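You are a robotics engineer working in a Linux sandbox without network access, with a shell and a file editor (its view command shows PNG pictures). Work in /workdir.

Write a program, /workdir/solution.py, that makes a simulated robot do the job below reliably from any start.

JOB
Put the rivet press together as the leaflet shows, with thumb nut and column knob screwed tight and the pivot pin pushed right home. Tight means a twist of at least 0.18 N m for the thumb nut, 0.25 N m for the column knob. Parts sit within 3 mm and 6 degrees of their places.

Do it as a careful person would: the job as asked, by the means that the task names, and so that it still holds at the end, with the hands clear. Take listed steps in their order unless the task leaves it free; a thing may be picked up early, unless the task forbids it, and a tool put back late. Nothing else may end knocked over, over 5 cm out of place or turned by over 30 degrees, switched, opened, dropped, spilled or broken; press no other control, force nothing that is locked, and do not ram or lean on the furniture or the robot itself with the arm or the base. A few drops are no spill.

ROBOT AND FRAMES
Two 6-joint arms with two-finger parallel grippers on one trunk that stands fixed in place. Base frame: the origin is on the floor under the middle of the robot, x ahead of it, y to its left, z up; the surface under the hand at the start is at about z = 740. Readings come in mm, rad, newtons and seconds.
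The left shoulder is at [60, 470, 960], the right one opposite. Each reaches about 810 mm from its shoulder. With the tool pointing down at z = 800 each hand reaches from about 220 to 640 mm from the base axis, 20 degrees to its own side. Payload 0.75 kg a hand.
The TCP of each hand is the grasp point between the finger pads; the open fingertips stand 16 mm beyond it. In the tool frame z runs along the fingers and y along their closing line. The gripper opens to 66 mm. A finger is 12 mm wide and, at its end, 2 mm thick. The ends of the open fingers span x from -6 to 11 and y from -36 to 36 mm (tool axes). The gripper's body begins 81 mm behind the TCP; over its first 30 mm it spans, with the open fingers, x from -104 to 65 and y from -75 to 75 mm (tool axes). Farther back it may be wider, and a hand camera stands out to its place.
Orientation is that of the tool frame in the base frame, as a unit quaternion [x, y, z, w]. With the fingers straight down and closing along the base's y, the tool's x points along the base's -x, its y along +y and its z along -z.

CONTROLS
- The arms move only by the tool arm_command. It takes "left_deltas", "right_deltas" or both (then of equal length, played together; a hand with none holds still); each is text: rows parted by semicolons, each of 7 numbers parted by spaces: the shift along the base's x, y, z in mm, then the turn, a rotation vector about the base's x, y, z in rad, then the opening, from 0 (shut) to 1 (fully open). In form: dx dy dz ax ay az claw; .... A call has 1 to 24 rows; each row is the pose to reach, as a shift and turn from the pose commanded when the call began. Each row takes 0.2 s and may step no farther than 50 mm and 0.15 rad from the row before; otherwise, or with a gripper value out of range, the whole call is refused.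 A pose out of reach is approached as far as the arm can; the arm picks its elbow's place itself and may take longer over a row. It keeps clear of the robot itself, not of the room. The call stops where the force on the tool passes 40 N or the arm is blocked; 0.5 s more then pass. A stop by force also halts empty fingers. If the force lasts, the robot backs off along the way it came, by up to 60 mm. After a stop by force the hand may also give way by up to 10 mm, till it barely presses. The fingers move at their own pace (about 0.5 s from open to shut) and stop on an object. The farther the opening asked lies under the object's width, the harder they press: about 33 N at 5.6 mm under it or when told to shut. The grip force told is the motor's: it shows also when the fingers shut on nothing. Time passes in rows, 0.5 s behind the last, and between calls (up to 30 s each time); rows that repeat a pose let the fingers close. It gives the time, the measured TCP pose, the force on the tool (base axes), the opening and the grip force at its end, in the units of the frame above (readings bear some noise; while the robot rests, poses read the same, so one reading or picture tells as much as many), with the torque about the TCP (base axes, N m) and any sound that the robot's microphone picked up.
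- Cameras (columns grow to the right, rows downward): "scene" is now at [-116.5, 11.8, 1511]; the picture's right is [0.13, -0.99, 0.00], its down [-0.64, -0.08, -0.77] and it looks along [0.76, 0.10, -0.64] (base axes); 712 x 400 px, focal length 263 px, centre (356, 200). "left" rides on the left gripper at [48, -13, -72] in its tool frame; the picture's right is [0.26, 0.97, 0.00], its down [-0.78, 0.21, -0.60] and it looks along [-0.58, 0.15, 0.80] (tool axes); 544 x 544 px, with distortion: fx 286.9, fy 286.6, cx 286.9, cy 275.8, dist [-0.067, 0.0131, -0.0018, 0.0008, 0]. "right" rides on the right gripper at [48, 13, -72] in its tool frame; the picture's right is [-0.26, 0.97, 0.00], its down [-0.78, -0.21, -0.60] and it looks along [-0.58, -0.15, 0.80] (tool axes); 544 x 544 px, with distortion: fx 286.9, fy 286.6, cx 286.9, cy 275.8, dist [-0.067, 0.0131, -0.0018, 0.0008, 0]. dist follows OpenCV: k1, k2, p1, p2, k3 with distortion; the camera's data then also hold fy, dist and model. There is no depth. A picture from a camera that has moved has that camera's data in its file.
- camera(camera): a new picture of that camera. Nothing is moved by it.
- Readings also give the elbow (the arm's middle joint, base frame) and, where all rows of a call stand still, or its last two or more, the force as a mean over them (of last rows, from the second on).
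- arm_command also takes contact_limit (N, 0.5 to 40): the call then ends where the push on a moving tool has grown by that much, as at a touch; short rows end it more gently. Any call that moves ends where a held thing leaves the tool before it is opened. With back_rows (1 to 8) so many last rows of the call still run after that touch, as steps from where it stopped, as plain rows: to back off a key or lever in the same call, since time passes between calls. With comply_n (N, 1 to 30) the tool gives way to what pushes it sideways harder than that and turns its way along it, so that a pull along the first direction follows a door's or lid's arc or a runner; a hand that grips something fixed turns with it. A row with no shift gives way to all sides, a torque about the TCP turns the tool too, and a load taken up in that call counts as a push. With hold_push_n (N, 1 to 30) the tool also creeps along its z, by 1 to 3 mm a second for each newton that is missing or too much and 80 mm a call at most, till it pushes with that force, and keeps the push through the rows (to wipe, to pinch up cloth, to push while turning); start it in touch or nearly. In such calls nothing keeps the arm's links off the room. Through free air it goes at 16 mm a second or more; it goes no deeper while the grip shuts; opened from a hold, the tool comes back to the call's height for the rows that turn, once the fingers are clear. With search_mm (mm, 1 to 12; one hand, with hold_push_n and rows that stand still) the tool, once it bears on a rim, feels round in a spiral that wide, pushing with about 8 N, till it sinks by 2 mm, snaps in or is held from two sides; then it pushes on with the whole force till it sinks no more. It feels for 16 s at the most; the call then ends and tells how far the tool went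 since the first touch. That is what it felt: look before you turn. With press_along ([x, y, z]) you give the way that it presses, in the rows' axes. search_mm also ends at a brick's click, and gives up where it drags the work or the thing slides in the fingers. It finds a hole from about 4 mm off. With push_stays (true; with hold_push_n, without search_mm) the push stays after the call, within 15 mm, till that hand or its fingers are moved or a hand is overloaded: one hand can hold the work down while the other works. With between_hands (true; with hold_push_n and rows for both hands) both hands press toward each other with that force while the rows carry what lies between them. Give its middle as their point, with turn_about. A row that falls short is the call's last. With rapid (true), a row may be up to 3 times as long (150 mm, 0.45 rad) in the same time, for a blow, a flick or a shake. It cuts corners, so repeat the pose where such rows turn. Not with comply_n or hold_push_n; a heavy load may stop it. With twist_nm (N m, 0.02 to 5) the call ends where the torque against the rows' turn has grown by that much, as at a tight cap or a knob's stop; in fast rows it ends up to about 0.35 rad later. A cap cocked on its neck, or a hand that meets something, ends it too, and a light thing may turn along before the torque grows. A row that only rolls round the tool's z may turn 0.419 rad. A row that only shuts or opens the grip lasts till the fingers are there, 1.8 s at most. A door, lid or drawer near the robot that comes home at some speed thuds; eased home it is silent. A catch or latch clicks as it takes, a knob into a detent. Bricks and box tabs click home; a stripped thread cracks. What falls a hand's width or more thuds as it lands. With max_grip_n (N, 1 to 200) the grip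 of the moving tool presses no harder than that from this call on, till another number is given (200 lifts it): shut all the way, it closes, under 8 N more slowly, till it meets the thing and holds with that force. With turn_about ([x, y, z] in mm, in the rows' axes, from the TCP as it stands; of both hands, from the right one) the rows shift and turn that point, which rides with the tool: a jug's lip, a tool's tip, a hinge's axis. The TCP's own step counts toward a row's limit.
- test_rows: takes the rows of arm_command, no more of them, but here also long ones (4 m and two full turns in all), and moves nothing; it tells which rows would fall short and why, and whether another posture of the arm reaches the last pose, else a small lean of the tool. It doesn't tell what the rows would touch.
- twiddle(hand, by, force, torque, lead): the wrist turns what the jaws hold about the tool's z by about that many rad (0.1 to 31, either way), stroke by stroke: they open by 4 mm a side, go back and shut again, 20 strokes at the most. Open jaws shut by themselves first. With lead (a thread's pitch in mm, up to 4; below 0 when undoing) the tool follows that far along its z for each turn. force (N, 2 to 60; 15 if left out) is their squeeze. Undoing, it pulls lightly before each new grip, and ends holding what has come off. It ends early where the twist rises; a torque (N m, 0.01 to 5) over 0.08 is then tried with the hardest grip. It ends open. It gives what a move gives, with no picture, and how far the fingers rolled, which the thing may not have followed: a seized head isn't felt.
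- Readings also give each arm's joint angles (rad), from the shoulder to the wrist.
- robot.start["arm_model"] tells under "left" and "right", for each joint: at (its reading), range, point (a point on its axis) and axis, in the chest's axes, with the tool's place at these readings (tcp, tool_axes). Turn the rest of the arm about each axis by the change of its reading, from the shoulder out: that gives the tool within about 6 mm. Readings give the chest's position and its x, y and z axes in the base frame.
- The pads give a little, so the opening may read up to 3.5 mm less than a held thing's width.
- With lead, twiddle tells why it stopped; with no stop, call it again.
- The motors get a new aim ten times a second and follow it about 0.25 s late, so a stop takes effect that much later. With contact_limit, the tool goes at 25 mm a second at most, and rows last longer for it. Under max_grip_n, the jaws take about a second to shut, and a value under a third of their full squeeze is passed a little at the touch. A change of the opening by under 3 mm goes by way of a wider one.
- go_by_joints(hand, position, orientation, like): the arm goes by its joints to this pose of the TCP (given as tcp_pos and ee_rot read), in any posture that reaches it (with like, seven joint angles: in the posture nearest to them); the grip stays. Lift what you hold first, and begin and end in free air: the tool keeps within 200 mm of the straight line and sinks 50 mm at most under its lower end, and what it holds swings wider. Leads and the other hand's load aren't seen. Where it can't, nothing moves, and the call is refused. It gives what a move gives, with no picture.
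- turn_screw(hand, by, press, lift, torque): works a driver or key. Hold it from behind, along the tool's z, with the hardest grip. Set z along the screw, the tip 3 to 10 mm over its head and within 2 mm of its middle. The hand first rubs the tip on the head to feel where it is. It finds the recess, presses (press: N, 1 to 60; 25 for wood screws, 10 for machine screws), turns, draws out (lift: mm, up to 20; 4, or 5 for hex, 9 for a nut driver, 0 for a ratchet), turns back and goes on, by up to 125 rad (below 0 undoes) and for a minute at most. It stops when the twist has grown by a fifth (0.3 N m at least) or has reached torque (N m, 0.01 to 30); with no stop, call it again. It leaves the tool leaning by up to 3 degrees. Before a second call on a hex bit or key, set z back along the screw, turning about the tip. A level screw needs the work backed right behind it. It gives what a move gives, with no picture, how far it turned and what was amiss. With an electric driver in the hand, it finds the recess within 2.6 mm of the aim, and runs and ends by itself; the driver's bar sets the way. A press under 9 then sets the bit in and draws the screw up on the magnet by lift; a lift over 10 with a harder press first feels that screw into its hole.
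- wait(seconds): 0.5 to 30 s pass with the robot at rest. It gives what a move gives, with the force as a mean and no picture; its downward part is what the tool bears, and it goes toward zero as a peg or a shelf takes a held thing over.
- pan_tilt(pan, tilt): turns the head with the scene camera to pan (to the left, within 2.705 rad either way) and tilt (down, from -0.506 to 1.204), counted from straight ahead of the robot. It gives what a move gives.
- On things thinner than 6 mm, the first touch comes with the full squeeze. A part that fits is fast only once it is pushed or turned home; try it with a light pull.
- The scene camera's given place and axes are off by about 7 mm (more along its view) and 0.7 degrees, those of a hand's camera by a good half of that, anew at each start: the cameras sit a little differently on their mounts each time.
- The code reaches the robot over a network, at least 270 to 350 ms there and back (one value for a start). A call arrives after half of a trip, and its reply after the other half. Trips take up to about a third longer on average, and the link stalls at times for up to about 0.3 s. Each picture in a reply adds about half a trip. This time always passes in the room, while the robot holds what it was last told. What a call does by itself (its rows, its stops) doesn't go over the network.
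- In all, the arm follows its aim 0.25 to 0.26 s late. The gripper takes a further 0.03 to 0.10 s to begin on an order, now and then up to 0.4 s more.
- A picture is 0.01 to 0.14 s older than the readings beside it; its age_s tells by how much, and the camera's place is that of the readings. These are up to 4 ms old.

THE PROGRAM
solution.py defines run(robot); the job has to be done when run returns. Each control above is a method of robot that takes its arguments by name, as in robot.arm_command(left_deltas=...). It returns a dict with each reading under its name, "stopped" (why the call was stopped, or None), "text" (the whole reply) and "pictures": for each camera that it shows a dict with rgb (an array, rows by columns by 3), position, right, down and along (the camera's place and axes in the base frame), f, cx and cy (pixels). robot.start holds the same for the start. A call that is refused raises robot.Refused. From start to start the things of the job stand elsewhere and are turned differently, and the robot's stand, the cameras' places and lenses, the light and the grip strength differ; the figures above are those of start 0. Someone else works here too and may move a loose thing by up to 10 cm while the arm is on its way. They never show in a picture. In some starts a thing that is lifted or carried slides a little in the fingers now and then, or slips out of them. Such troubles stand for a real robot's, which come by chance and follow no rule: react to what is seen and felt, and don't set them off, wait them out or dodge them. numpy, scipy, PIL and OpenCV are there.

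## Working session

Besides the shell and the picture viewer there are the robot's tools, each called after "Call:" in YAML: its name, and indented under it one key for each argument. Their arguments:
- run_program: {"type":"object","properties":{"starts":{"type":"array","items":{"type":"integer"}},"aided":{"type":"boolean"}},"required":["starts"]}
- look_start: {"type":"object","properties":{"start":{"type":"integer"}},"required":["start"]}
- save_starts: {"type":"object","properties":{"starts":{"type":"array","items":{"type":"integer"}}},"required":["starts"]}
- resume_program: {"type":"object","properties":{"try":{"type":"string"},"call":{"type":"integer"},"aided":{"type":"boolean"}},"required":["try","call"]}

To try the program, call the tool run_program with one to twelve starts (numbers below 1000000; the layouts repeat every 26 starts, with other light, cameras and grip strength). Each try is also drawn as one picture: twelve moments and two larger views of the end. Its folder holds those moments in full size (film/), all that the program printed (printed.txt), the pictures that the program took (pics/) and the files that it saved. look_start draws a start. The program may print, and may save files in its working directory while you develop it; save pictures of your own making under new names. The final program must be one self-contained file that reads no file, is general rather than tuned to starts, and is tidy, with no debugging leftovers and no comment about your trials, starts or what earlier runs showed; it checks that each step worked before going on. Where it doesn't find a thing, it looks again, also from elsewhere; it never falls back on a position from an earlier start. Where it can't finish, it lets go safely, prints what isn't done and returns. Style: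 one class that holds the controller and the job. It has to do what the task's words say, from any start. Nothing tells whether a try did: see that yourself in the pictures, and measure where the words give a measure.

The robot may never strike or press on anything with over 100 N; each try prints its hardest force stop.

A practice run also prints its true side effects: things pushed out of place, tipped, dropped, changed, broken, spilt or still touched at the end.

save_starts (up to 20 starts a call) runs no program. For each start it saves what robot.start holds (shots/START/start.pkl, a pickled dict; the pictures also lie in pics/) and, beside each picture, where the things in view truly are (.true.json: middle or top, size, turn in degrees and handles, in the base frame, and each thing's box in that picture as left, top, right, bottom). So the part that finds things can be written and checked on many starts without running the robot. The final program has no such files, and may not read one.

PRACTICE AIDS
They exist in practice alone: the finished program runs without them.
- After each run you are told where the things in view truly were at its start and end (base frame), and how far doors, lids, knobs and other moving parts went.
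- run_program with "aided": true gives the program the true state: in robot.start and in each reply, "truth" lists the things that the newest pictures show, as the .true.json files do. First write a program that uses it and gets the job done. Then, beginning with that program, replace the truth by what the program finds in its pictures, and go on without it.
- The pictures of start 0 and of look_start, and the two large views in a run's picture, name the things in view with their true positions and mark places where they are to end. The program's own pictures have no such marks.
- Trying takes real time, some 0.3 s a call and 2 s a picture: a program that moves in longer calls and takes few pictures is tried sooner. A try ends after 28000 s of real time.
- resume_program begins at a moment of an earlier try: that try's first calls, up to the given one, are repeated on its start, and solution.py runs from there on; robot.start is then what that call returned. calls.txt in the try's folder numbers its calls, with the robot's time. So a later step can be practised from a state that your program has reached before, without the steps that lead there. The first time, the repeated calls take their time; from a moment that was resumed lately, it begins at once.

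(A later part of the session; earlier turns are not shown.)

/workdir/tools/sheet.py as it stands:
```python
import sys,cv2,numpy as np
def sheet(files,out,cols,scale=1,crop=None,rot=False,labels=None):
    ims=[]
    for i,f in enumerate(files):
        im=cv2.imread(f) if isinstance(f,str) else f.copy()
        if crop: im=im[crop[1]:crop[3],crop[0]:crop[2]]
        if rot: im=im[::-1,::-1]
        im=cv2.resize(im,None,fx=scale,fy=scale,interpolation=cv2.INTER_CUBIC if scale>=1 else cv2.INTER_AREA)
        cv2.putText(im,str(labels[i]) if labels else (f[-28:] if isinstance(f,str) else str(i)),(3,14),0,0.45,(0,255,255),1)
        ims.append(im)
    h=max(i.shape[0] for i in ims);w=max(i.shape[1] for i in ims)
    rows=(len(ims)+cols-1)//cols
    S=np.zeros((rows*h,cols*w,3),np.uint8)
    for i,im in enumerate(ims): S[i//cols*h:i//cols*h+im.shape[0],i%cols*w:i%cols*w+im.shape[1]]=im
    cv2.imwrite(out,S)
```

```bash
cd /workdir && cat src/f_state.py src/g_move.py
```

```text
from e_find import *


# ---------------------------------------------------------------- the job

# What a hand's readings may be off by: joint zeros, tool and shoulder places, stray (which changes as the arm
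# moves) and the camera's mount.
HAND_DOUBT = np.r_[np.array([1.3, 0.8, 0.9, 4.5, 2.0, 2.5]) * DEG, [3.0, 2.0, 6.0], [2.0] * 3,
                   [0.7] * 3, [0.3 * DEG] * 3, [0.3] * 3, [0.15 * DEG] * 3]
STRAY = np.arange(12, 18)
GRIP_DOUBT = np.array([0.8, 0.8, 0.8, 1.5 * DEG, 3 * DEG, 1.5 * DEG])  # how a part may shift about the pads
# How far off a thing may be where it is first seen: a loose part, a large thing, and that laid flat on the table.
FOUND_DOUBT = np.array([4, 4, 4, 7 * DEG, 7 * DEG, 8 * DEG])
LANDMARK_DOUBT = np.array([12, 12, 10, 3 * DEG, 3 * DEG, 7 * DEG])
FLAT_DOUBT = np.array([12, 12, 0.3, 0.003, 0.003, 4 * DEG])
DRAGGED_DOUBT = np.array([6, 6, 0.3, 0.003, 0.003, 3 * DEG])
SHOVED_DOUBT = np.array([1.2, 1.2, 0.4, 0.4 * DEG, 0.4 * DEG, 2 * DEG])
LANDMARKS = ("foot", "die board", "ram board")
SCAN = 2 * np.pi * np.minimum(np.arange(24) / 22, 1)  # phases of one to and fro that ends at rest
PATIENCE = 20  # how many steps in a row may bring no further part onto the press
STROKE = 2.7  # how far the wrist rolls either way when screwing


class Setback(Exception):
    """A step that did not work out."""


class RivetPressJob:
    """Drives both arms, keeps track of hands and parts with a Kalman filter, and does the assembly."""

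    def __init__(self, robot):
        self.robot = robot
        self.hands = []
        for side, name, nominal in ((1, "left", LEFT_CAMERA), (-1, "right", RIGHT_CAMERA)):
            mount = camera_mount(develop(robot.start["pictures"][name]), nominal, robot.start[name + "_finger_gap"])
            self.hands.append(Record(
                name=name, side=side, shoulder=SHOULDER * (1, side, 1), mount=mount, error=np.zeros(24),
                slots=24 * len(self.hands) + np.arange(24), read=None, aim=None, opening=FULL_GAP, load=None,
                sag=JOINT_SAG.copy(), friction=JOINT_FRICTION.copy(), going=np.zeros(6), give=np.zeros(6)))
        self.things = {name: Record(name=name, body=body, T=None, holder=None, slots=48 + 6 * i + np.arange(6))
                       for i, (name, body) in enumerate(BODIES.items())}
        self.grips = {name: grips_of(BODIES[name], part.pinches, part.twist) for name, part in PARTS.items()}
        self.grips["foot"] = grips_of(BODIES["foot"], BOSS_PINCHES)
        self.begun, self.mounted, self.squeeze, self.sweeps = [], [], 25.0, cycle(SWEEPS)
        self.cov = np.diag(np.r_[HAND_DOUBT, HAND_DOUBT, np.ones(6 * len(BODIES))] ** 2)
        self.note(robot.start)

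    # ------------------------------------------------------------ where hands and things are

    def other(self, hand):
        return self.hands[hand is self.hands[0]]

    def note(self, reply):
        """Takes in the readings of a reply."""
        for hand in self.hands:
            read = pose(reply[hand.name + "_tcp_pos"], Rotation.from_quat(reply[hand.name + "_ee_rot"]).as_matrix())
            if hand.read is not None:
                moved = difference(read, hand.read)
                kept = np.exp(-max(norm(moved[:3]) + 150 * norm(moved[3:]) - 0.6, 0) / 200)
                stray = hand.slots[STRAY]
                hand.error[STRAY] *= kept
                self.cov[stray] *= kept
                self.cov[:, stray] *= kept
                self.cov[stray, stray] += (1 - kept ** 2) * HAND_DOUBT[STRAY] ** 2
            hand.read, hand.q = read, joint_angles(hand.shoulder, read)
            hand.gap = reply[hand.name + "_finger_gap"]
            hand.force = np.array(reply.get(hand.name + "_mean force", reply[hand.name + "_ft_force"]))
            hand.twist = -float(read[:3, 2] @ reply[hand.name + "_torque"])
        self.readings = reply
        return reply

    def tool(self, hand, q=None, error=None):
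        """Where the tool truly is at the given joint readings (by default the present ones)."""
        q, error = hand.q if q is None else q, hand.error if error is None else error
        return nudged(links(hand.shoulder + error[9:12], q + error[:6]).tool @ pose(error[6:9]), error[STRAY])

    def camera(self, hand, error=None):
        error = hand.error if error is None else error
        return self.tool(hand, error=error) @ nudged(hand.mount, error[18:])

    def posture(self, hand, T):
        """The joint readings at which the tool truly is at T (one pose or a stack)."""
        stray = hand.error[STRAY]
        T = pose(T[..., :3, 3] - stray[:3], turn(-stray[3:]) @ T[..., :3, :3]) @ pose(-hand.error[6:9])
        return joint_angles(hand.shoulder + hand.error[9:12], T) - hand.error[:6]

    def place(self, thing):
        """A thing's pose in the base frame; that of a held thing is kept in the tool frame."""
        return self.tool(thing.holder) @ thing.T if thing.holder else thing.T

    def believe(self, thing, T, cov, holder=None):
        """Starts afresh with a thing at the base frame pose T."""
        back = inverse(self.tool(holder)) if holder else np.eye(4)
        axes = np.kron(np.eye(2), back[:3, :3])
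        thing.T, thing.holder = back @ T, holder
        self.cov[thing.slots] = self.cov[:, thing.slots] = 0
        self.cov[np.ix_(thing.slots, thing.slots)] = axes @ cov @ axes.T

    def forget(self, thing):
        for name in [thing.name] + self.mounted * (thing.name == "foot"):
            self.things[name].T = self.things[name].holder = None
        if thing.name in self.mounted:
            self.mounted.remove(thing.name)

    def unsettle(self, thing, times):
        """Allows for a thing having shifted: about the pads if it is held, and the foot with all that is on it."""
        if thing.holder:
            group, centre, doubt = [thing], PAD, GRIP_DOUBT
        elif thing.name in PARTS:
            group, centre = [thing], apply(thing.T, thing.body.middle)
            doubt = FOUND_DOUBT / 4 if thing.name in self.mounted else SHOVED_DOUBT
        else:
            group = [thing] + [self.things[name] for name in self.mounted]
            centre, doubt = thing.T[:3, 3], FLAT_DOUBT / 10
        spread = np.zeros((len(self.cov), 6))
        for member in group:
            spread[member.slots] = times * lever_arm(member.T[:3, 3] - centre) * doubt
        self.cov += spread @ spread.T

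    def standing(self, *without):
        """(body, pose) of each thing whose place is known."""
        return [(t.body, self.place(t)) for t in self.things.values()
                if t.T is not None and not any(t is w for w in without)]

    def sensitivity(self, hand, frame):
        """How frame(hand, error=...) is nudged by each entry of the filter's state."""
        J, T = np.zeros((6, len(self.cov))), frame(hand)
        for slot, step in zip(hand.slots, 1e-4 * np.eye(24)):
            J[:, slot] = difference(frame(hand, error=hand.error + step), T) / 1e-4
        return J

    def correct(self, change):
        for hand in self.hands:
            hand.error += change[hand.slots]
        for thing in self.things.values():
            if thing.T is not None:
                thing.T = nudged(thing.T, change[thing.slots])

    def snap(self, hand):
        """A new picture from a hand's camera."""
        view = develop(self.robot.camera(camera=hand.name)["pictures"][hand.name])
        view.hand, view.T, view.readings, view.fits = hand, self.camera(hand), self.readings, {}
        mask_fingers(view, self.tool(hand), hand.gap)
        return view

    def measure(self, view, thing):
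        """Corrects hands and things by what the picture shows of one thing; tells whether it was seen."""
        hand, mate = view.hand, self.other(view.hand)
        for last in (False, True):
            view.T, T = self.camera(hand), self.place(thing)
            view.screens = hand_solids(self.tool(mate), mate.gap)
            H = -lever_arm(T[:3, 3] - view.T[:3, 3]) @ self.sensitivity(hand, self.camera)
            if thing.holder:
                tool = self.tool(thing.holder)
                H += lever_arm(T[:3, 3] - tool[:3, 3]) @ self.sensitivity(thing.holder, self.tool)
            H[:, thing.slots] = np.kron(np.eye(2), tool[:3, :3] if thing.holder else np.eye(3))
            doubt = H @ self.cov @ H.T
            fit = view.fits[thing.name] = fit_pose([view], thing.body, T, doubt, self.standing(thing))
            if fit is None or fit.surprise > 6 or min(fit.match - 0.2, fit.share) < (0.15 if fit.doubt < 6 else 0.3):
                return False
            gain = self.cov @ H.T @ np.linalg.inv(doubt)
            self.correct(gain @ fit.step)
            if last or norm(fit.step[:3]) < 8:
                self.cov -= gain @ (doubt - fit.cov) @ gain.T
                self.cov = (self.cov + self.cov.T) / 2
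                view.T = self.camera(hand)
                return True

    def look(self, hand):
        return self.study(self.snap(hand))

    def sighted(self, hand, thing):
        """A new picture that shows a thing, which is sought ever farther from where it should be."""
        view = self.look(hand)
        for times in (2, 5, 10):
            if thing.name in view.seen:
                break
            self.unsettle(thing, times)
            if self.measure(view, thing):
                view.seen.add(thing.name)
        if thing.name not in view.seen:
            if not thing.holder:
                self.forget(thing)
            raise Setback("the " + thing.name + " is not where it should be")
        return view

    def study(self, view):
        """Measures every known thing in a picture, the largest first."""
        sizes, view.T = {}, self.camera(view.hand)
        for thing in self.things.values():
            if thing.T is not None and thing.name != "leaflet":
                T = self.place(thing)
                distance = norm(apply(T, thing.body.middle) - view.T[:3, 3])
                share = in_sight(view, *project(view, apply(T, thing.body.point))).mean()
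                if share > 0.15 and distance < 450:
                    sizes[thing.name] = share * thing.body.radius / distance
        view.seen = {name for name in sorted(sizes, key=sizes.get, reverse=True)
                     if self.measure(view, self.things[name])}
        view.maps = {}
        return view
class RivetPressJob:
    # ------------------------------------------------------------ moving

    @staticmethod
    def mass(hand):
        return PARTS[hand.load.name].mass if hand.load else 0.0

    def give(self, hand, q, push):
        """How far the joints' aims have to lead them to carry the load and to push (N) at the pads."""
        arm = links(hand.shoulder, q)
        force = push + self.mass(hand) * GRAVITY * EZ
        return force @ leverage(arm, apply(arm.tool, PAD))[:3] / 1000 / JOINT_STIFFNESS

    def take_over(self, hand):
        """Commands the hand to stay where it is, so that its aim is known exactly."""
        hand.going, hand.give = np.zeros(6), self.give(hand, hand.q, 0)
        hand.aim = links(hand.shoulder, hand.q + hand.sag + hand.give).tool
        with suppress(self.robot.Refused):
            self.note(self.robot.go_by_joints(hand=hand.name, position=hand.aim[:3, 3].tolist(),
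                                              orientation=Rotation.from_matrix(hand.aim[:3, :3]).as_quat().tolist()))

    def command(self, hand, steps, **options):
        """Plays up to 24 rows, each a nudge of the hand's aim; returns why the arm stopped, if it did."""
        text = "; ".join(" ".join(f"{value:.5f}" for value in (*step, hand.opening / FULL_GAP)) for step in steps)
        try:
            stopped = self.note(self.robot.arm_command(**{hand.name + "_deltas": text}, **options))["stopped"]
        except self.robot.Refused as refusal:
            raise Setback(str(refusal)) from refusal
        hand.aim = nudged(hand.aim, steps[-1])
        if stopped:
            self.take_over(hand)
        return stopped

    def send(self, hand, aims, **options):
        """Commands joint aims, in as many rows as they need."""
        poses, last = [], hand.aim
        for T in (links(hand.shoulder, q).tool for q in aims):
            step = difference(T, last)
            poses.extend(between(last, T, int(max(norm(step[:3]) / 49, norm(step[3:]) / 0.148)) + 1))
            last = T
        for first in range(0, len(poses), 24):
            stopped = self.command(hand, [difference(T, hand.aim) for T in poses[first:first + 24]], **options)
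            if stopped:
                return stopped
        return None

    def paced(self, hand, path):
        """The path with postures put in where the shoulder could not rise fast enough."""
        for a, b in zip([hand.q, *path], path):
            pace = max(0.022 * shoulder_reserve(a, self.mass(hand)), 0.005)
            yield from np.linspace(a, b, int(max(a[1] - b[1], 0) / pace) + 2)[1:]

    def follow(self, hand, path, push=np.zeros(3), free=True, **options):
        """Leads the joints through postures, aiming ahead by their friction and by a push (N) at the pads.

        A joint that has no way to go is aimed at the middle of its friction, where it neither creeps nor presses.
        """
        aims, anchor, travelled = [], hand.q.copy(), np.zeros(6)
        idle = np.abs(np.subtract(path, hand.q)).max(0) <= 0.0007
        held = np.where(idle & (hand.going != 0), hand.q + hand.sag, joint_angles(hand.shoulder, hand.aim) - hand.give)
        hand.going = hand.going * ~idle
        for q in self.paced(hand, path):
            change = q - anchor
            moving = np.abs(change) > np.where(change * hand.going > 0, 0.0002, 0.0007)
            travelled = np.where(moving, np.where(change * hand.going > 0, travelled, 0) + np.abs(change), travelled)
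            hand.going, anchor = np.where(moving, np.sign(change), hand.going), np.where(moving, q, anchor)
            held = np.where(moving, q + hand.sag + hand.going * hand.friction, held)
            hand.give = self.give(hand, q, push)
            aims.append(held + hand.give)
        stopped = self.send(hand, aims, **options)
        if free and not stopped:
            miss = (held - hand.q - hand.sag - hand.going * hand.friction) * (travelled > 0)
            if np.abs(miss).max() > 0.04:
                self.take_over(hand)
            else:
                hand.sag = JOINT_SAG + np.clip(hand.sag + 0.7 * miss - JOINT_SAG, -JOINT_FRICTION - 0.002,
                                               JOINT_FRICTION + 0.002)
                hand.friction = np.clip(hand.friction + 0.2 * miss * hand.going, JOINT_FRICTION / 2, 2 * JOINT_FRICTION)
        return stopped

    def relax(self, hand):
        self.follow(hand, [hand.q], free=False)

    def inching(self, hand, point, shift):
        """The posture that shifts a point of the tool by a few mm with the wrist and just one more joint."""
        J = leverage(links(hand.shoulder, hand.q + hand.error[:6]), point)[:3]
        joints = [np.abs(cross(J[:, 3], J[:, 4]) @ J[:, :3]).argmax(), 3, 4]
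        change = np.zeros(6)
        change[joints] = np.linalg.solve(J[:, joints], shift)
        change[:3] *= norm(J[:, :3] @ change[:3]) > 0.7
        return hand.q + change

    def roll(self, hand, angle, step=0.4, **options):
        """Turns the wrist alone, to the given joint angle."""
        by = angle - joint_angles(hand.shoulder, hand.aim)[5]
        angles = np.linspace(0, by, int(abs(by) / step) + 2)[1:]
        return self.command(hand, np.outer(angles, np.r_[0, 0, 0, hand.aim[:3, 2]]), **options)

    def set_gap(self, hand, gap, **options):
        """Opens or shuts the fingers where the hand is."""
        hand.opening = float(np.clip(gap, 0, FULL_GAP))
        return self.send(hand, [joint_angles(hand.shoulder, hand.aim)] * 2, **options)

    def straight(self, hand, T, step):
        """Postures along the straight way of the tool to T, slowing down at its end."""
        start = self.tool(hand)
        way = difference(T, start)
        count = int((norm(way[:3]) + 150 * norm(way[3:])) / step) + 2
        eased = 1 - (1 - np.arange(1, count + 1) / count) ** 1.5
        path = self.posture(hand, nudged(start, np.outer(eased, way)))
        if path[:, 2].min() < JOINTS_LOW[2] - 0.1 or np.abs(np.diff(path, axis=0)).max() > 1:
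            raise Setback("the arm does not reach that far")
        return path

    def slide(self, hand, T, step=12.0):
        """Moves the tool straight to T through free air."""
        self.expect_free(self.follow(hand, self.straight(hand, T, step)))

    def bear(self, hand, T, push=np.zeros(3), step=2.5):
        """Moves the tool straight toward T while it may be in touch with something."""
        return self.follow(hand, self.straight(hand, T, step), push, free=False)

    @staticmethod
    def expect_free(stopped):
        if stopped:
            raise Setback(stopped)

    # ------------------------------------------------------------ keeping clear

    def obstacles(self, hand, *without):
        """What a hand has to keep clear of: things, the robot's platform and the other arm."""
        mate = self.other(hand)
        return Record(bodies=self.standing(hand.load, *without) + [(PLATFORM, np.eye(4))],
                      arms=[self.arm_shape(mate, mate.q, mate.gap)])

    def arm_shape(self, hand, q, gap):
        tool = self.tool(hand, q)
        shoulder, _, elbow, wrist = links(hand.shoulder, q + hand.error[:6]).points[:4]
        return Record(tool=tool, solids=hand_solids(tool, gap),
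                      bones=np.vstack([np.linspace(shoulder, elbow, 9), np.linspace(elbow, wrist, 9)]))

    def room(self, hand, T, gap, obstacles, cargo=None, enough=20.0):
        """The least clearance (up to `enough`) of the hand at T and of cargo, given as points of the tool frame."""
        points, berth = hand_skin(gap)
        if cargo is not None:
            points, berth = np.vstack([points, cargo]), np.r_[berth, np.zeros(len(cargo))]
        bones = links(hand.shoulder, self.posture(hand, T) + hand.error[:6]).points[2:4]
        points, berth = np.vstack([apply(T, points), np.linspace(*bones, 9)]), np.r_[berth, np.full(9, 45.0)]
        least = min(enough, (points[:, 2] - berth).min() - TABLE)
        low, high = (points - berth[:, None]).min(0) - enough, (points + berth[:, None]).max(0) + enough
        for body, place in obstacles.bodies:
            middle, half = apply(place, body.middle), np.abs(place[:3, :3]) @ body.bounds.half
            if least > 0 and np.all(middle + half > low) and np.all(middle - half < high):
                least = min(least, (body_distance(body, place, points, enough + berth) - berth).min())
        for arm in obstacles.arms if least > 0 else ():
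            least = min(least, (cdist(points, arm.bones).min(1) - berth).min() - 60)
            near = cdist(points, [apply(arm.tool, (0, 0, -70))])[:, 0] < 190 + berth
            for part, place in arm.solids if near.any() else ():
                distance = solid_distance(part, apply(inverse(place), points[near]))
                least = min(least, (distance - berth[near]).min() - 12)
        return least

    def cargo(self, hand):
        return apply(hand.load.T, hand.load.body.skin) if hand.load else None

    def passable(self, hand, a, b, obstacles, berth):
        """Whether the hand can go from posture a to b by its joints; near a and b it may be as close as there."""
        gap, cargo = max(hand.gap, hand.opening), self.cargo(hand)
        ends = [self.room(hand, self.tool(hand, q), gap, obstacles, cargo) for q in (a, b)]
        length = np.abs(b - a) @ (550, 550, 400, 200, 220, 110) * 0.6
        share = (np.arange(int(length / 14) + 1) + 0.5) / (int(length / 14) + 1)
        for t in np.random.default_rng(0).permutation(share):
            needed = min(berth, ends[0] - 1 + 0.1 * t * length, ends[1] - 1 + 0.1 * (1 - t) * length)
            q = a + t * (b - a)
            if b[1] < a[1] - 0.02 and shoulder_reserve(q, self.mass(hand)) < 0.2:
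                return False
            if self.room(hand, self.tool(hand, q), gap, obstacles, cargo) < needed:
                return False
        return True

    def lifted(self, hand, q, height):
        """Postures above the given one, drawn toward the shoulder as far as reach demands."""
        T = self.tool(hand, q)
        inward = unit((hand.shoulder - T[:3, 3]) * (1, 1, 0))
        options = self.posture(hand, shifted(T, height * EZ + np.outer(np.linspace(0, height, 6), inward)))
        return list(options[np.isfinite(strain(options))][:1])

    def home_pose(self, hand):
        return pose((330, 400 * hand.side, 1030), turn(EZ * -0.25 * hand.side) @ turn(EY * -0.25) @ DOWN)

    def route(self, hand, goal):
        """Postures that lead to the goal posture clear of everything, or None."""
        obstacles, start = self.obstacles(hand), hand.q
        home = self.posture(hand, self.home_pose(hand))
        ways = [[]]
        for height in (50, 110, 190):
            up, down = self.lifted(hand, start, height), self.lifted(hand, goal, height)
            ways += [up, down, up + down]
        for height in (0, 60, 130):
            ways.append(self.lifted(hand, start, height) + [home] + self.lifted(hand, goal, height))
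        random = np.random.default_rng(1)
        for _ in range(60):
            ways.append([q + random.normal(size=6) * (0.1, 0.15, 0.2, 0.1, 0.15, 0.1) - (0, 0.15, 0, 0, 0, 0)
                         for q in (start, (start + goal) / 2, goal)])
        gap, cargo = max(hand.gap, hand.opening), self.cargo(hand)
        for berth in (18, 9):
            for way in ways:
                stops = [start] + way + [goal]
                if (all(np.isfinite(strain(q)) and self.room(hand, self.tool(hand, q), gap, obstacles, cargo) >= berth
                        for q in way)
                        and all(self.passable(hand, a, b, obstacles, berth) for a, b in zip(stops, stops[1:]))):
                    return stops
        return None

    def travel(self, hand, T):
        """Moves the hand to T on a way that is clear."""
        goal = self.posture(hand, T)
        stops = self.route(hand, goal) if np.isfinite(strain(goal)) else None
        if stops is None:
            raise Setback("there is no clear way for the " + hand.name + " hand")
        path = []
        for a, b in zip(stops, stops[1:]):
            way = difference(self.tool(hand, b), self.tool(hand, a))
            count = int(max(norm(way[:3]) / 30, norm(way[3:]) / 0.11, np.abs(b - a).max() / 0.11)) + 2
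            t = np.arange(1, count + 1)[:, None] / count
            path.extend(a + (b - a) * (t - 0.6 * np.sin(2 * np.pi * t) / (2 * np.pi)))
        self.expect_free(self.follow(hand, path + [goal]))

    def go_home(self, hand):
        home = self.home_pose(hand)
        if norm(difference(home, self.tool(hand))[:3]) > 30:
            if not self.route(hand, self.posture(hand, home)):
                self.draw_back(hand)
            self.travel(hand, home)
```

```bash
cd /workdir && cat src/h_view.py src/l_drag.py
```

```text
class RivetPressJob:
    # ------------------------------------------------------------ choosing where to look from

    def sighting(self, hand, target, heading, dip, distance, roll=0.0):
        """Tool poses from which the camera sees the target just clear of the fingertips."""
        heading, dip, distance, roll = np.broadcast_arrays(heading, dip, distance, roll)
        ray = spun(EZ, heading) @ spun(EY, dip)
        camera = ray @ spun(EX, roll) @ spun(EY, -0.12) @ pose(axes=np.array([EY, EZ, EX]).T)
        return shifted(camera, target - distance[..., None] * ray[..., :3, 0]) @ inverse(hand.mount)

    def viewpoints(self, hand, points, cost, obstacles, others, screens=()):
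        """Tool poses that show most of the points, by rising cost(heading, dip, distance)."""
        grid = [a.ravel() for a in np.meshgrid(np.arange(-180, 180, 12) * DEG, np.array([8, 18, 30, 44, 60, 75]) * DEG,
                                               [115, 140, 170, 210, 260, 320], [-0.5, -0.25, 0, 0.25, 0.5])]
        poses = self.sighting(hand, points.mean(0), *grid)
        costs = strain(self.posture(hand, poses)) + cost(*grid[:3]) + 0.5 * grid[3] ** 2
        queue = [(costs[i], i, False) for i in np.argsort(costs) if np.isfinite(costs[i])]
        shown = {}
        while queue:
            price, i, checked = heapq.heappop(queue)
            if not checked:
                if i // 5 not in shown:
                    shown[i // 5] = in_the_open((poses[i] @ hand.mount)[:3, 3], points, others, screens).mean()
                heapq.heappush(queue, (price + 4 * (1 - shown[i // 5]), i, True))
            elif self.room(hand, poses[i], FULL_GAP, obstacles) >= 16:
                yield poses[i]

    def go_to_first(self, hand, poses):
        """Travels to the first of a few poses to which there is a way."""
        for T in islice(poses, 6):
            if self.route(hand, self.posture(hand, T)):
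                return self.travel(hand, T)
        raise Setback("there is no way to a place to look from")

    def nearer_hand(self, thing):
        return self.hands[int(self.seat(thing)[1, 3] < 0)]

    def seek_at_seat(self, thing):
        """Looks for a lost part on its way into its seat, where it may have slipped from the fingers."""
        hand, body, part = self.nearer_hand(thing), thing.body, PARTS[thing.name]
        places = shifted(self.seat(thing), np.outer(np.arange(-part.drop, part.depth + 3, 5), self.way_out(thing)))
        points = apply(places[len(places) // 2], body.point[::len(body.point) // 40 + 1])
        self.go_to_first(hand, self.viewpoints(hand, points, lambda heading, dip, distance: dip + distance / 150,
                                               self.obstacles(hand), self.standing()))
        view, doubt = self.look(hand), np.diag((FOUND_DOUBT / 2) ** 2)
        fits = [fit_pose([view], body, T, doubt, self.standing()) for T in places]
        fits = [fit for fit in fits if fit and fit.share > 0.25 and fit.match > 0.5]
        if fits:
            self.believe(thing, max(fits, key=lambda fit: fit.match + fit.share).T, doubt)
        self.go_home(hand)

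    # ------------------------------------------------------------ surveying the table

    def offers(self, views, volume, name, places, turns, tipped):
        """Fits of a thing to the pictures at the places where its paints show, each with its merit."""
        body, others, loose = BODIES[name], self.standing(), name in PARTS
        doubt, count = (FOUND_DOUBT, 4) if loose else (LANDMARK_DOUBT, 1) if name in LANDMARKS else (FLAT_DOUBT, 4)
        probe = probes(body)
        for poses in likely_poses(volume, body, probe, rests_of(name, tipped), 7 if loose else 1, places, turns):
            T = max(poses, key=lambda T: paint_score(volume, probe, T) - 0.04 * air_under(body, T, others))
            spread = lever_arm(T[:3, 3] - apply(T, body.middle)) * doubt
            fit = fit_pose(telling_views(views, body, T, others, count), body, T, spread @ spread.T, others)
            if fit and apply(fit.T, body.point)[:, 2].min() > TABLE - (6 if loose else 60):
                paint = paint_score(volume, probe, fit.T if loose else T)
                fit.name, fit.merit = name, fit.match * min(fit.share / 0.6, 1) + paint / 4
                yield fit

    def identify(self, views, names, rounds):
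        """Finds those of the named things whose place is not known, the surest first, in ever wider searches."""
        offers = []
        for least, *breadth in rounds:
            names = [name for name in names if self.things[name].T is None]
            volume = paint_volume(views, self.standing()) if names else None
            offers += [fit for name in names for fit in self.offers(views, volume, name, *breadth)]
            for fit in sorted(offers, key=lambda fit: -fit.merit):
                thing = self.things[fit.name]
                if thing.T is None and fit.merit > least and all(
                        max(overlap(thing.body, fit.T, body, T), overlap(body, T, thing.body, fit.T)) < 0.15
                        for body, T in self.standing(self.things["die board"], self.things["ram board"])):
                    self.believe(thing, fit.T, 4 * fit.cov)
            self.debug = offers

    def calibrate(self, views):
        """Works out anew, from all pictures of a survey, what the hands' readings are off by.

        Loose things that the pictures do not bear out are forgotten.
        """
        readings = self.readings
        self.cov = np.diag(np.r_[HAND_DOUBT, HAND_DOUBT, np.ones(6 * len(BODIES))] ** 2)
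        for thing in self.things.values():
            if thing.T is not None and thing.name in PARTS:
                self.believe(thing, thing.T, np.diag((FOUND_DOUBT / 2) ** 2))
            elif thing.T is not None:
                flat = pose((*thing.T[:2, 3], TABLE), aligning(thing.T[:3, 2], EZ) @ thing.T[:3, :3])
                self.believe(thing, flat, np.diag(FLAT_DOUBT ** 2))
        bias = np.zeros(len(self.cov))
        for hand in self.hands:
            hand.error[STRAY] = 0
            bias[hand.slots] = hand.error / HAND_DOUBT ** 2
        for _ in range(2):
            for view in views:
                self.note(view.readings)
                self.study(view)
            self.note(readings)
            self.correct(-self.cov @ bias)
            bias[:] = 0
        self.cov *= 2
        for name in set(self.things) - {"leaflet", *self.mounted}:
            shown = [name in view.seen for view in views if view.fits.get(name) and view.fits[name].share > 0.5]
            if sum(shown) <= 0.4 * len(shown) and (shown or name in PARTS):
                self.forget(self.things[name])

    def sweep(self, shift):
        """Pictures of the whole table from both hands."""
        views = []
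        for hand in self.hands:
            self.go_home(self.other(hand))
            for x, y, z, yaw, pitch in np.add(SURVEY, shift):
                with suppress(Setback):
                    axes = turn(EZ * hand.side * yaw * DEG) @ turn(EY * pitch * DEG) @ DOWN
                    self.travel(hand, pose((x, hand.side * y, z), axes))
                    views.append(self.snap(hand))
            self.go_home(hand)
            hand.table_tint = table_tint([view for view in views if view.hand is hand])
        return views

    def survey(self):
        """Checks where all things are and finds those that are not there, looking again from elsewhere if need be."""
        for shift in islice(self.sweeps, 3):
            views = self.sweep(shift)
            for _ in range(2):
                lost = set(LANDMARKS) & set(self.missing())
                self.identify(views, LANDMARKS, [(0.6, 3, 2, False)])
                for thing in (self.things[name] for name in self.mounted):
                    if thing.T is None and self.things["foot"].T is not None:
                        self.believe(thing, self.seat(thing), np.eye(6))
                self.calibrate(views)
                if not lost and not set(LANDMARKS) & set(self.missing()):
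                    break
            self.identify(views, ["leaflet"], [(0.4, 3, 2, False)])
            self.identify(views, PARTS, ROUNDS)
            for name in set(self.missing()[:1]) & set(self.begun):
                self.seek_at_seat(self.things[name])
            if not self.missing():
                return
        raise Setback("not to be found: " + ", ".join(self.missing()))

    def missing(self):
        return [name for name in (*LANDMARKS, *PARTS) if self.things[name].T is None]
class RivetPressJob:
    # ------------------------------------------------------------ bringing the foot within reach

    def drag_forces(self, along):
        """The lift (N) that the grip can bear, and the pull that then moves the foot at this cosine to its axis."""
        lift = 0.36 * self.squeeze
        return lift, (FOOT_DRAG - lift) * (0.7 + 0.3 * np.abs(along))

    def drag_toil(self, bosses, aheads):
        """What each leg of each way costs either hand, for its length, the load on the waist and the reach."""
        way = bosses[:, -1:] - bosses[:, :1] + 1e-6
        along = np.cos(np.angle(aheads / way))
        toil = []
        for hand in self.hands:
            arm = bosses - complex(*hand.shoulder[:2])
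            waist = self.drag_forces(along)[1] * np.abs((arm / way * np.abs(way)).imag) / 1000
            stretch = (np.abs(arm) - 580).clip(0) / 60
            rate = 1 + (waist - 8.5).clip(0) ** 2 / 2 + stretch ** 2 + stretch ** 4 + along.clip(max=0) ** 2
            toil.append((rate * np.abs(way) / 100 + np.minimum(np.abs(way) / 50, 0.3)).mean(1))
        return np.array(toil)

    def drag_way(self, hint):
        """Legs (hand, poses) that bring the foot to a workplace, and the parts that are in their way.

        The stops of the boss are bred from straight ways and from `hint`, the legs that were planned before.
        """
        foot, random = self.things["foot"], np.random.default_rng(0)
        start, goal = on_plan(foot.T), on_plan(WORKPLACE)[0]
        corners = np.array([40 + 60j, 40 - 60j, -140 - 60j, -140 + 60j, 40 + 60j])
        rim = np.interp(np.arange(24) / 6, range(5), corners)
        plans = {t.name: floor_plan(t.body, t.T) for t in self.things.values() if t.T is not None and t is not foot}
        plans["platform"] = floor_plan(PLATFORM, pose())
        first = {name: plan(start[0] + start[1] * rim).min() for name, plan in plans.items()}
        stops = [np.linspace(a, b, 5)[1:] for b in (goal, goal.conjugate()) for a in (start[0], b)]
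        stops = np.array(stops + [[on_plan(leg[-1])[0] for _, leg in hint]] * bool(hint)).T
        for spread in 130 * 0.68 ** np.arange(11):
            noise = random.normal(size=(4, 2500, 2)) @ (1, 1j) * np.minimum([[200], [200], [200], [20]], spread)
            stops = np.hstack([stops, stops[:, random.integers(stops.shape[1], size=2500)] + noise])
            bosses, aheads = trailing(*start, stops)
            toil = self.drag_toil(bosses, aheads)
            cost = toil.min(0).sum(0) + 7 * misplacement(bosses[-1, -1], aheads[-1, -1]) ** 1.5
            outline = (bosses[:, 1:, :, None] + aheads[:, 1:, :, None] * rim).astype(np.complex64)
            blocked = {}
            for name in (name for name in plans if first[name] < 330):
                lack = (min(16, first[name] - 2) - plans[name](outline).min(3)).clip(0)
                if name in PARTS:
                    blocked[name] = (lack.max((0, 1)) > 4) | (first[name] < 1)
                    cost += (3 + 5 * PARTS[name].mass) * (lack.max((0, 1)) / 4).clip(max=1)
                else:
                    cost += lack.max((0, 1)) / 2 + lack.sum((0, 1)) / 10
            order = np.argsort(cost)[:int(spread) // 2 + 5]
            stops, best = stops[:, order], order[0]
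        legs = [(self.hands[k], off_plan(boss, ahead))
                for k, boss, ahead in zip(toil[..., best].argmin(0), bosses[..., best], aheads[..., best])]
        self.debug = cost[best], toil[..., best].min(0)
        return legs, [self.things[name] for name in blocked if blocked[name][best]]

    def next_pull(self, legs):
        """The hand, its grip on the boss and the foot's poses for as much of the way as one grip is good for.

        The jaws close along the pull, since the round boss would slip out of them sideways.
        """
        grips, foot = self.grips["foot"], self.things["foot"]
        boss, ahead = on_plan(foot.T)
        hand, leg = next((leg for leg in legs if abs(on_plan(leg[1][-1])[0] - boss) > 18), legs[-1])
        way = on_plan(leg[-1])[0] - boss
        way /= np.ceil(abs(way) * (1 + 0.5 * abs(np.sin(np.angle(way / ahead)))) / LONGEST_PULL)
        poses = off_plan(*(steps[0, :, 0] for steps in trailing(boss, ahead, np.array([[boss + way]]))))
        tools = poses @ grips.T[:, None]
        tools = np.concatenate([tools[:, :1] @ pose(-RUN_UP * EZ), tools], 1)
        across = np.abs(tools[:, 1:, :2, 1] @ (way.imag, -way.real)).max(1) / abs(way)
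        obstacles = Record(bodies=self.standing(foot) + [(PLATFORM, pose())], arms=[])
        costs = np.array([strain(self.posture(option, tools)).max(1) + 3 * (option is not hand)
                          for option in self.hands]) + 8 * across ** 2 + tools[:, 1, 2, 2]
        for k, i in zip(*np.unravel_index(np.argsort(costs, axis=None), costs.shape)):
            if np.isfinite(costs[k, i]) and all(self.room(self.hands[k], T, 32 + SPARE, obstacles, enough=6) > 4
                                                for T in tools[i, [0, 1, 6, -1]]):
                return self.hands[k], grips.T[i], poses
        raise Setback("the foot cannot be gripped")

    def drag(self, hand, grip, poses):
        """Takes some of the foot's weight off its front and slides it through the poses."""
        foot, way = self.things["foot"], apply(poses[-1], BOSS) - apply(poses[0], BOSS)
        self.go_home(self.other(hand))
        self.take_hold(hand, foot, grip, 32)
        poses = foot.T @ inverse(poses[0]) @ poses
        path = self.posture(hand, poses @ inverse(foot.T) @ self.tool(hand))
        lift, pull = self.drag_forces(poses[5, :3, 1] @ unit(way))
        self.follow(hand, [*path, path[-1]], lift * EZ + pull * unit(way), free=False)
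        self.relax(hand)
        reached = apply(self.tool(hand), PAD) - (hand.gap < 28) * pull * unit(way)
        self.set_gap(hand, 32 + SPARE)
        self.believe(foot, poses[cdist(apply(poses, BOSS), [reached]).argmin()], np.diag(DRAGGED_DOUBT ** 2))
        self.slide(hand, shifted(self.tool(hand) @ pose(-RUN_UP * EZ), 10 * EZ), 8)
        self.sighted(hand, foot)

    def bring_foot(self):
        """Drags the foot to a workplace, after putting aside the parts that are in its way."""
        legs = []
        for _ in range(24):
            if misplacement(*on_plan(self.things["foot"].T)) < 1:
                return
            legs, crowd = self.drag_way(legs)
            swept = [(BODIES["foot"], T) for _, leg in legs for T in leg[::2]]
            leaning_on_it = [thing for thing in crowd if not self.set_aside(thing, swept)]
            self.drag(*self.next_pull(legs))
            if leaning_on_it or misplacement(*on_plan(self.things["foot"].T)) < 1:
                self.survey()
        raise Setback("the foot does not come to a workplace")
```

```bash
cd /workdir && cat tools/dev.py | head -230; cat tools/seg.sh
```

```text
import sys,os,time,pickle,traceback,re,json,glob
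os.environ.setdefault('OMP_NUM_THREADS','1')
sys.path[:0]=['/workdir/build','/workdir/tools']
from job import *
import job
from sheet import sheet
cv2.setNumThreads(1)
np.set_printoptions(precision=1,suppress=True,linewidth=200)
NAMES={'press foot':'foot','brass die':'die','edge guide':'guide','column spacer':'spacer','press head':'head','return spring':'spring','press ram':'ram','press lever':'lever','pivot pin':'pin','thumb nut':'thumb nut','column knob':'knob','ram board':'ram board','die board':'die board'}
def alltruth(s):
    T={}
    for f in glob.glob(f'/workdir/shots/{s%26}/pics/*.true.json'):
        for t in json.load(open(f))['things']:
            if t['name'] in NAMES: T[NAMES[t['name']]]=t
    return T
def truepose(n,T):
    t=T[n];b=BODIES[n]
    if n=='pin': return pose(t['centre'],turn(EZ*T.get('ram board',T['lever'])['yaw']*DEG)@turn(EY*np.pi/2))@pose((0,0,-27))
    if t['tilt']: return None
    return pose((*t['centre'][:2],749 if n=='lever' else t['foot_top_z'][0]),turn(EZ*t['yaw']*DEG))
def d6(d): return '[%.1f %.1f %.1f | %.1f %.1f %.1f]'%tuple(np.r_[d[:3],d[3:]/DEG])
def overlay(v,things,scale=2,centre=None,half=None,col=(0,255,0)):
    im=cv2.resize(v.rgb[:,:,::-1],None,fx=scale,fy=scale,interpolation=cv2.INTER_CUBIC);things=list(things)
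    for k,(body,T) in enumerate(things):
        e=visible_edges(v,body,T,things[:k]+things[k+1:]);uv,z=project(v,apply(T,e.points))
        for u in ((uv+.5)*scale-.5).round().astype(int): im[u[1]:u[1]+1+(scale>2.9),u[0]:u[0]+1+(scale>2.9)]=col
    if centre is not None:
        u=np.clip(project(v,np.array(centre,float))[0],half,544-half);im=im[int((u[1]-half)*scale):int((u[1]+half)*scale),int((u[0]-half)*scale):int((u[0]+half)*scale)]
    return im[::-1,::-1].copy() if v.rgb.shape[0]==544 else im
class Rec:
    def __init__(s,robot):
        s.robot=robot;s.start=robot.start;s.Refused=robot.Refused;s.f=open('log.pkl','wb');s.n=0;s.truth={};s.last=robot.start;s.put('start',{},robot.start)
    def put(s,n,k,r):
        pickle.dump((n,k,{a:b for a,b in r.items() if a!='pictures'}),s.f);s.f.flush()
        if 'sound' in r.get('text','').lower() or 'click' in r.get('text',''): print(s.n,head(r),file=open('sounds.txt','a'))
        for t in r.get('truth',[]):
            if t['name'] in NAMES: s.truth[NAMES[t['name']]]=t
        if 'time' in r: s.last=r
    def __getattr__(s,n):
        def f(**k):
            r=getattr(s.robot,n)(**k);s.n+=1;s.put(n,k,r);return r
        return f
def load(d):
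    out=[];f=open(d+'/log.pkl','rb')
    while True:
        try: out.append(pickle.load(f))
        except EOFError: return out
def startno(): return int(re.search(r'start(\d+)',os.getcwd()).group(1))
def loadview(path):
    d=pickle.load(open(path,'rb'))
    if d['pic']['rgb'].ndim<3: d['pic']['rgb']=cv2.imdecode(d['pic']['rgb'],1)
    v=develop(d['pic']);v.T=d['T'];v.screens=d['screens'];v.d=d
    if d['tool'] is not None: mask_fingers(v,d['tool'],d['gap'])
    return v
class Dev(RivetPressJob):
    def __init__(s,robot):
        s.out=open('out.txt','w');s.t0=time.time();os.makedirs('views',exist_ok=True)
        super().__init__(Rec(robot))
    def log(s,*a): print('%4d %5.0f'%(s.robot.n,s.robot.last['time']),*a,file=s.out,flush=True)
    def snap(s,hand):
        cam=s.robot.camera
        def spy(**k):
            r=cam(**k);s.pic=r['pictures'][k['camera']];return r
        s.robot.camera=spy
        try: v=super().snap(hand)
        finally: del s.robot.camera
        v.n=s.robot.n;v.pic=dict(s.pic,rgb=cv2.imencode('.jpg',s.pic['rgb'],[1,95,cv2.IMWRITE_JPEG_SAMPLING_FACTOR,cv2.IMWRITE_JPEG_SAMPLING_FACTOR_444])[1]);v.before=s.tool(hand);s.keep(v);return v
    def keep(s,v,late=False):
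        h=v.hand
        if late:
            d=pickle.load(open('views/%04d.pkl'%v.n,'rb'));d['tool']=v.T@inverse(d['T'])@d['tool'];d['T']=v.T;d['things']={n:t.T for n,t in s.things.items() if t.T is not None};return pickle.dump(d,open('views/%04d.pkl'%v.n,'wb'))
        pickle.dump(dict(pic=v.pic,T=v.T,screens=v.screens,tool=v.T@inverse(nudged(h.mount,h.error[18:])),gap=h.gap,hand=h.name,q=h.q,things={n:s.place(t) for n,t in s.things.items() if t.T is not None},fits=v.fits),open('views/%04d.pkl'%v.n,'wb'))
    def look(s,hand,*a,**k):
        v=super().look(hand,*a,**k);s.keep(v)
        s.log('look',hand.name[0],d6(difference(s.tool(hand),v.before)),' '.join('%s%s:%.2f/%.1f'%('' if n in v.seen else '!',n.replace(' ','')[:6],f.match,f.surprise) for n,f in v.fits.items() if f))
        return v
    def command(s,hand,aims,**k):
        r=super().command(hand,aims,**k)
        if r: s.log('STOP',r)
        return r
    def take_over(s,h): s.log('take over',h.name);super().take_over(h)
    def seed(s,noise=0):
        T=alltruth(startno());r=np.random.default_rng(0)
        for n in T:
            P=truepose(n,T)
            if P is not None:
                sig=np.array([1+noise,1+noise,.3,.003,.003,.02])
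                if n in('pin','lever'): sig=np.array([1+noise,1+noise,1,.02,.02,.02])
                s.believe(s.things[n],P,np.diag(sig**2))
    def checkpoint(s,tag):
        pickle.dump({k:v for k,v in s.__dict__.items() if k not in('robot','out','pic','grips','debug','readings','sweeps')},open('cp_%s.pkl'%tag,'wb'));s.log('CHECKPOINT',tag,'call',s.robot.n+getattr(s,'base',0))
    @classmethod
    def restore(cls,robot,path,base):
        s=cls.__new__(cls);s.__dict__.update(pickle.load(open(path,'rb')));s.out=open('out.txt','w');os.makedirs('views',exist_ok=True);s.robot=Rec(robot);s.base=base;s.sweeps=cycle(SWEEPS);s.begun=getattr(s,'begun',list(s.mounted));s.squeeze=getattr(s,'squeeze',25.);s.t0=time.time();s.sb=0
        for n,t in s.things.items(): t.body=BODIES[n]
        for h in s.hands: h.give=getattr(h,'give',np.zeros(6))
        s.grips={name: grips_of(BODIES[name], part.pinches, part.twist) for name, part in PARTS.items()};s.grips['foot']=grips_of(BODIES['foot'],BOSS_PINCHES)
        was=[h.read for h in s.hands]
        if 'left_tcp_pos' in robot.start:
            s.note(robot.start)
            for h,T in zip(s.hands,was):
                d=difference(h.read,T)
                if norm(d[:3])>5 or norm(d[3:])>.03: s.log('REPLAY DIFFERS',h.name,d6(d));s.take_over(h)
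        return s
def oddpose(n,T):
    """rough pose of a tilted thing from its truth (offline planning tests only)"""
    t=T[n];b=BODIES[n]
    if t['tilt']<30: return pose((*t['centre'][:2],t['foot_top_z'][0]+4),turn(EZ*t['yaw']*DEG))
    up={'guide':EY,'head':EX,'spacer':EX}.get(n,leaning(t['tilt'])[0])
    if n=='head' and t['tilt']<70: return pose((*t['centre'][:2],740),turn(EZ*t['yaw']*DEG))
    return shifted(resting(b,up,t['yaw']*DEG),(*t['centre'][:2],max(t['foot_top_z'][0],740)))
class Fake:
    def __init__(s,n): s.start=pickle.load(open(f'/workdir/shots/{n%26}/start.pkl','rb'))
def offline(n,cls=RivetPressJob):
    j=cls(Fake(n));T=alltruth(n)
    for k in T:
        P=truepose(k,T);j.believe(j.things[k],oddpose(k,T) if P is None else P,np.eye(6)*1e-4)
    return j
def legtext(l):
    T=l.stop.T@l.turn@l.grip
    return '%s w%.0f ->(%.0f,%.0f) up%.0f tilt%.0f'%(l.hand.name[0],l.width,*l.stop.T[:2,3],angle_between(l.stop.T[:3,2],EZ)/DEG,angle_between(T[:3,2],-EZ)/DEG)
def fit(j,th,leg,tag):
    h,m,r=j.misfit(th,leg);j.log('   ',tag,'h %.1f'%h,'miss',m,'turn',r/DEG,'F',th.holder.force if th.holder else '','gap',th.holder.gap if th.holder else '')
def head(r): return ' | '.join(l for l in r['text'].split('\n') if not re.match(r'(left_|right_|chest|head pan|time)',l))
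class Lock:
    def __enter__(s):
        import fcntl
        while True:
            for k in range(2):
                s.f=open('/tmp/lock%d'%k,'w')
                try: fcntl.flock(s.f,fcntl.LOCK_EX|fcntl.LOCK_NB);return
                except OSError: s.f.close()
            s.f=open('/tmp/lock%d'%(os.getpid()%2),'w');fcntl.flock(s.f,fcntl.LOCK_EX);return
    def __exit__(s,*a): s.f.close()
def trim():
    import ctypes,gc;gc.collect();ctypes.CDLL('libc.so.6').malloc_trim(0)
class Loud(Dev):
    stop_after=None
    def tr(s,n):
        t=s.robot.truth.get(n);return t and '%s z%s y%s t%s'%(t['centre'][:2],t['foot_top_z'],t['yaw'],t['tilt'])
    def timed(s,tag,f,*a):
        t=time.process_time()
        try: return f(*a)
        finally:
            if time.process_time()-t>3: s.log('cpu',tag,'%.0fs'%(time.process_time()-t))
    def report(s,e): s.log('SETBACK',e,'@',[f.name for f in traceback.extract_tb(e.__traceback__) if 'job.py' in f.filename][1:]);s.checkpoint('sb%d'%s.robot.n);s.sb+=1
    sb=0;max_sb=4;limit=4500
    def note(s,r):
        if hasattr(s,'t0') and (time.time()-s.t0>s.limit or s.sb>=s.max_sb or os.path.exists('/tmp/STOP')): s.log('LIMIT');s.sb=0;s.limit=1e9;raise SystemExit
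        if 'Stopped' in r.get('text','') or r.get('stopped') or not getattr(s,'skip',0): s.tw=min((-float(Rotation.from_quat(r[h+'_ee_rot']).as_matrix()[:,2]@r[h+'_torque']) for h in('left','right')),key=lambda v:-abs(v))
        s.skip=bool(r.get('stopped'))
        return super().note(r)
    def identify(s,views,names,rounds):
        with Lock():
            was=s.missing();s.timed('identify',super().identify,views,names,rounds)
            if names is PARTS or len(names)==1:
                for v in views: v.maps={}
                trim()
            if names is PARTS:
                s.log('FOUND',' '.join('%s:%s'%(k[:5],'NONE' if s.things[k].T is None else '%.0f'%norm(apply(s.things[k].T,BODIES[k].middle)-s.robot.truth[k]['centre']) if k in s.robot.truth else '?') for k in was));s.debug=None
                for v in views: s.keep(v,True)
            for v in views: v.maps={}
            trim()
    def survey(s):
        s.log('SURVEY',s.missing());super().survey();trim();s.checkpoint('survey%d'%s.robot.n)
    def drag_way(s,hint):
        legs,crowd=s.timed('way',super().drag_way,hint);s.log('WAY from',np.round(on_plan(s.things['foot'].T)[0]),'cost %.1f'%s.debug[0],[h.name[0]+'(%.0f,%.0f,%.0f)'%(*apply(l[-1],BOSS)[:2],np.arctan2(l[-1][1,0],l[-1][0,0])/DEG) for h,l in legs],[t.name for t in crowd]);return legs,crowd
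    def drag(s,h,grip,poses):
        s.log('DRAG',h.name,apply(poses[0],BOSS)[:2],apply(poses[-1],BOSS)[:2],'tilt %.0f'%(angle_between(grip[:3,2],-EZ)/DEG));super().drag(h,grip,poses)
        T=s.things['foot'].T;s.log('DRAGGED off',d6(difference(T,poses[-1])),'squeeze',s.squeeze,'mis %.2f'%misplacement(*on_plan(T)),s.tr('foot'))
    def follow(s,h,path,push=np.zeros(3),**k):
        r=super().follow(h,path,push,**k)
        if norm(push)>14: s.log('  pulled',push,'F',h.force,'lag',d6(difference(s.tool(h),s.tool(h,path[-1]))),'gap',h.gap)
        return r
    def plan(s,th):
        legs=s.timed('plan',super().plan,th);s.log('PLAN',th.name,'%.1f'%legs[0].cost,[legtext(l) for l in legs]);return legs
    def plan_aside(s,th,res): l=s.timed('aside',super().plan_aside,th,res);s.log('ASIDE',th.name,l and '%.1f'%l.cost,l and legtext(l));return l
    def route(s,*a): return s.timed('route',super().route,*a)
    def review(s,h,leg,*a):
        b=s.misfit(h.load,leg);r=super().review(h,leg,*a);t=s.robot.truth.get(h.load.name);fit(s,h.load,leg,'(%.1f %s) true %s'%(b[0],b[1],t and (t['foot_top_z'][0],t['tilt'])));return r
    def insert(s,h,leg): s.leg=leg;s.checkpoint(h.load.name.replace(' ',''));s.log('q',h.q);super().insert(h,leg)
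    def catch_thread(s,h,leg): r=super().catch_thread(h,leg);s.log('thread',r);return r
    def seated(s,th):
        r=super().seated(th)
        if s.standoff(th,25)<120: s.log('SEATED' if r else 'NOT SEATED',th.name,d6(difference(th.T,s.seat(th))),s.tr(th.name))
        return r
    def install(s,th):
        super().install(th)
        if th.name in s.mounted:
            s.checkpoint(th.name.replace(' ','')+'_done')
            if th.name==s.stop_after: raise SystemExit
    def unload(s,h): s.log('UNLOAD',h.load.name,'%.1f'%(angle_between(h.load.T[:3,2],-EZ)/DEG));super().unload(h)
    def seek_at_seat(s,th): super().seek_at_seat(th);s.log('SEEK',th.name,th.T is not None and '%.1f'%s.standoff(th,20),s.tr(th.name))
    def roll(s,h,*a,**k):
        r=super().roll(h,*a,**k)
        if k: s.log('  roll',k,'twist %.2f gap %.1f q6 %.2f'%(s.tw,h.gap,h.q[5]))
        return r
    def enter(s,h,leg): r=super().enter(h,leg);s.log('enter',r);return r
    def feed(s,h,leg):
        r=super().feed(h,leg);s.log('feed',r);th=h.load
        if r and th.name=='pin' and s.pin_test:
            w=s.way_out(th);s.checkpoint('pin_in')
            for tag,d,f in(('pull',3,3),('back',-4,-7),('push',-1,-10),('push',-1,-13),('pull',3,3),('back',-4,-7)):
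                s.bear(h,shifted(s.tool(h),d*w) if d>0 else s.station(h,leg,0),f*w);s.log('PINTEST',tag,f,head(s.readings),s.tr('pin'),s.tr('head'));s.review(h,leg)
        return r
    pin_test=False
    def swing(s,h,leg): super().swing(h,leg);fit(s,h.load,leg,'swung')
    def rub(s,h,leg,*a): fit(s,h.load,leg,'pre-rub');super().rub(h,leg,*a);fit(s,h.load,leg,'rubbed')
    def stroke(s,h,th,*a):
        r=super().stroke(h,th,*a);s.log('stroke',a[:2],r,'q6 %.1f h %.1f'%(h.q[5],th.T[2,3]-s.seat(th)[2,3]),'off',s.offs,'true',s.robot.truth[th.name]['foot_top_z'][0] if th.name in s.robot.truth else '');return r
    def centre_on(s,h,th):
        f=lambda:apply(s.tool(h),np.r_[-h.error[6:8],PAD[2]])-apply(th.T,PARTS[th.name].pinches[0][0])
        a=f();n=s.robot.n;super().centre_on(h,th);s.offs='%s %d %s'%(a,s.robot.n-n,f())
    def watch(s,h,*a): s.timed('watch',super().watch,h,*a);m=s.other(h);s.log('watch from',s.camera(m)[:3,3]-a[0].mean(0))
    def pick(s,th,leg):
        s.leg=leg;s.log('PICK',th.name,legtext(leg),s.tr(th.name));super().pick(th,leg);s.log('gap',leg.hand.gap,'inhand',d6(difference(leg.grip@th.T,pose())),'F',leg.hand.force)
    def put_down(s,h,T):
        th=h.load;super().put_down(h,T);s.log('PUT',th.name,d6(difference(th.T,T)),s.tr(th.name))
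    def go(s):
        try: s.assemble()
        except SystemExit: pass
        except Exception: s.log(traceback.format_exc())
        s.log('END',s.mounted,'cpu %.0f real %.0f'%(time.process_time(),time.time()-s.t0))
def cold(path,cls=RivetPressJob):
    s=cls.__new__(cls);s.__dict__.update(pickle.load(open(glob.glob('/workdir/runs/'+path)[0],'rb')))
    for n,t in s.things.items(): t.body=BODIES[n]
    s.grips={name: grips_of(BODIES[name], part.pinches, part.twist) for name, part in PARTS.items()};s.grips['foot']=grips_of(BODIES['foot'],BOSS_PINCHES);s.sweeps=cycle(SWEEPS);s.begun=getattr(s,'begun',list(s.mounted));s.squeeze=getattr(s,'squeeze',25.)
    return s
#!/bin/bash
# seg.sh RUN START FROM TO : compact insertion log
awk -v a=$3 -v b=$4 '$1>=a && $1<=b' /workdir/runs/$1_start$2/out.txt | grep -vE " look |pre-rub|rubbed|CHECKPOINT|swung" | sed -E 's/^ *([0-9]+) +[0-9]+ +/\1 /; s/\([-0-9.]+ \[[^]]*\]\) //; s/ +/ /g; s/\[ /[/g; s/ \]/]/g' | cut -c1-${5:-120}
```

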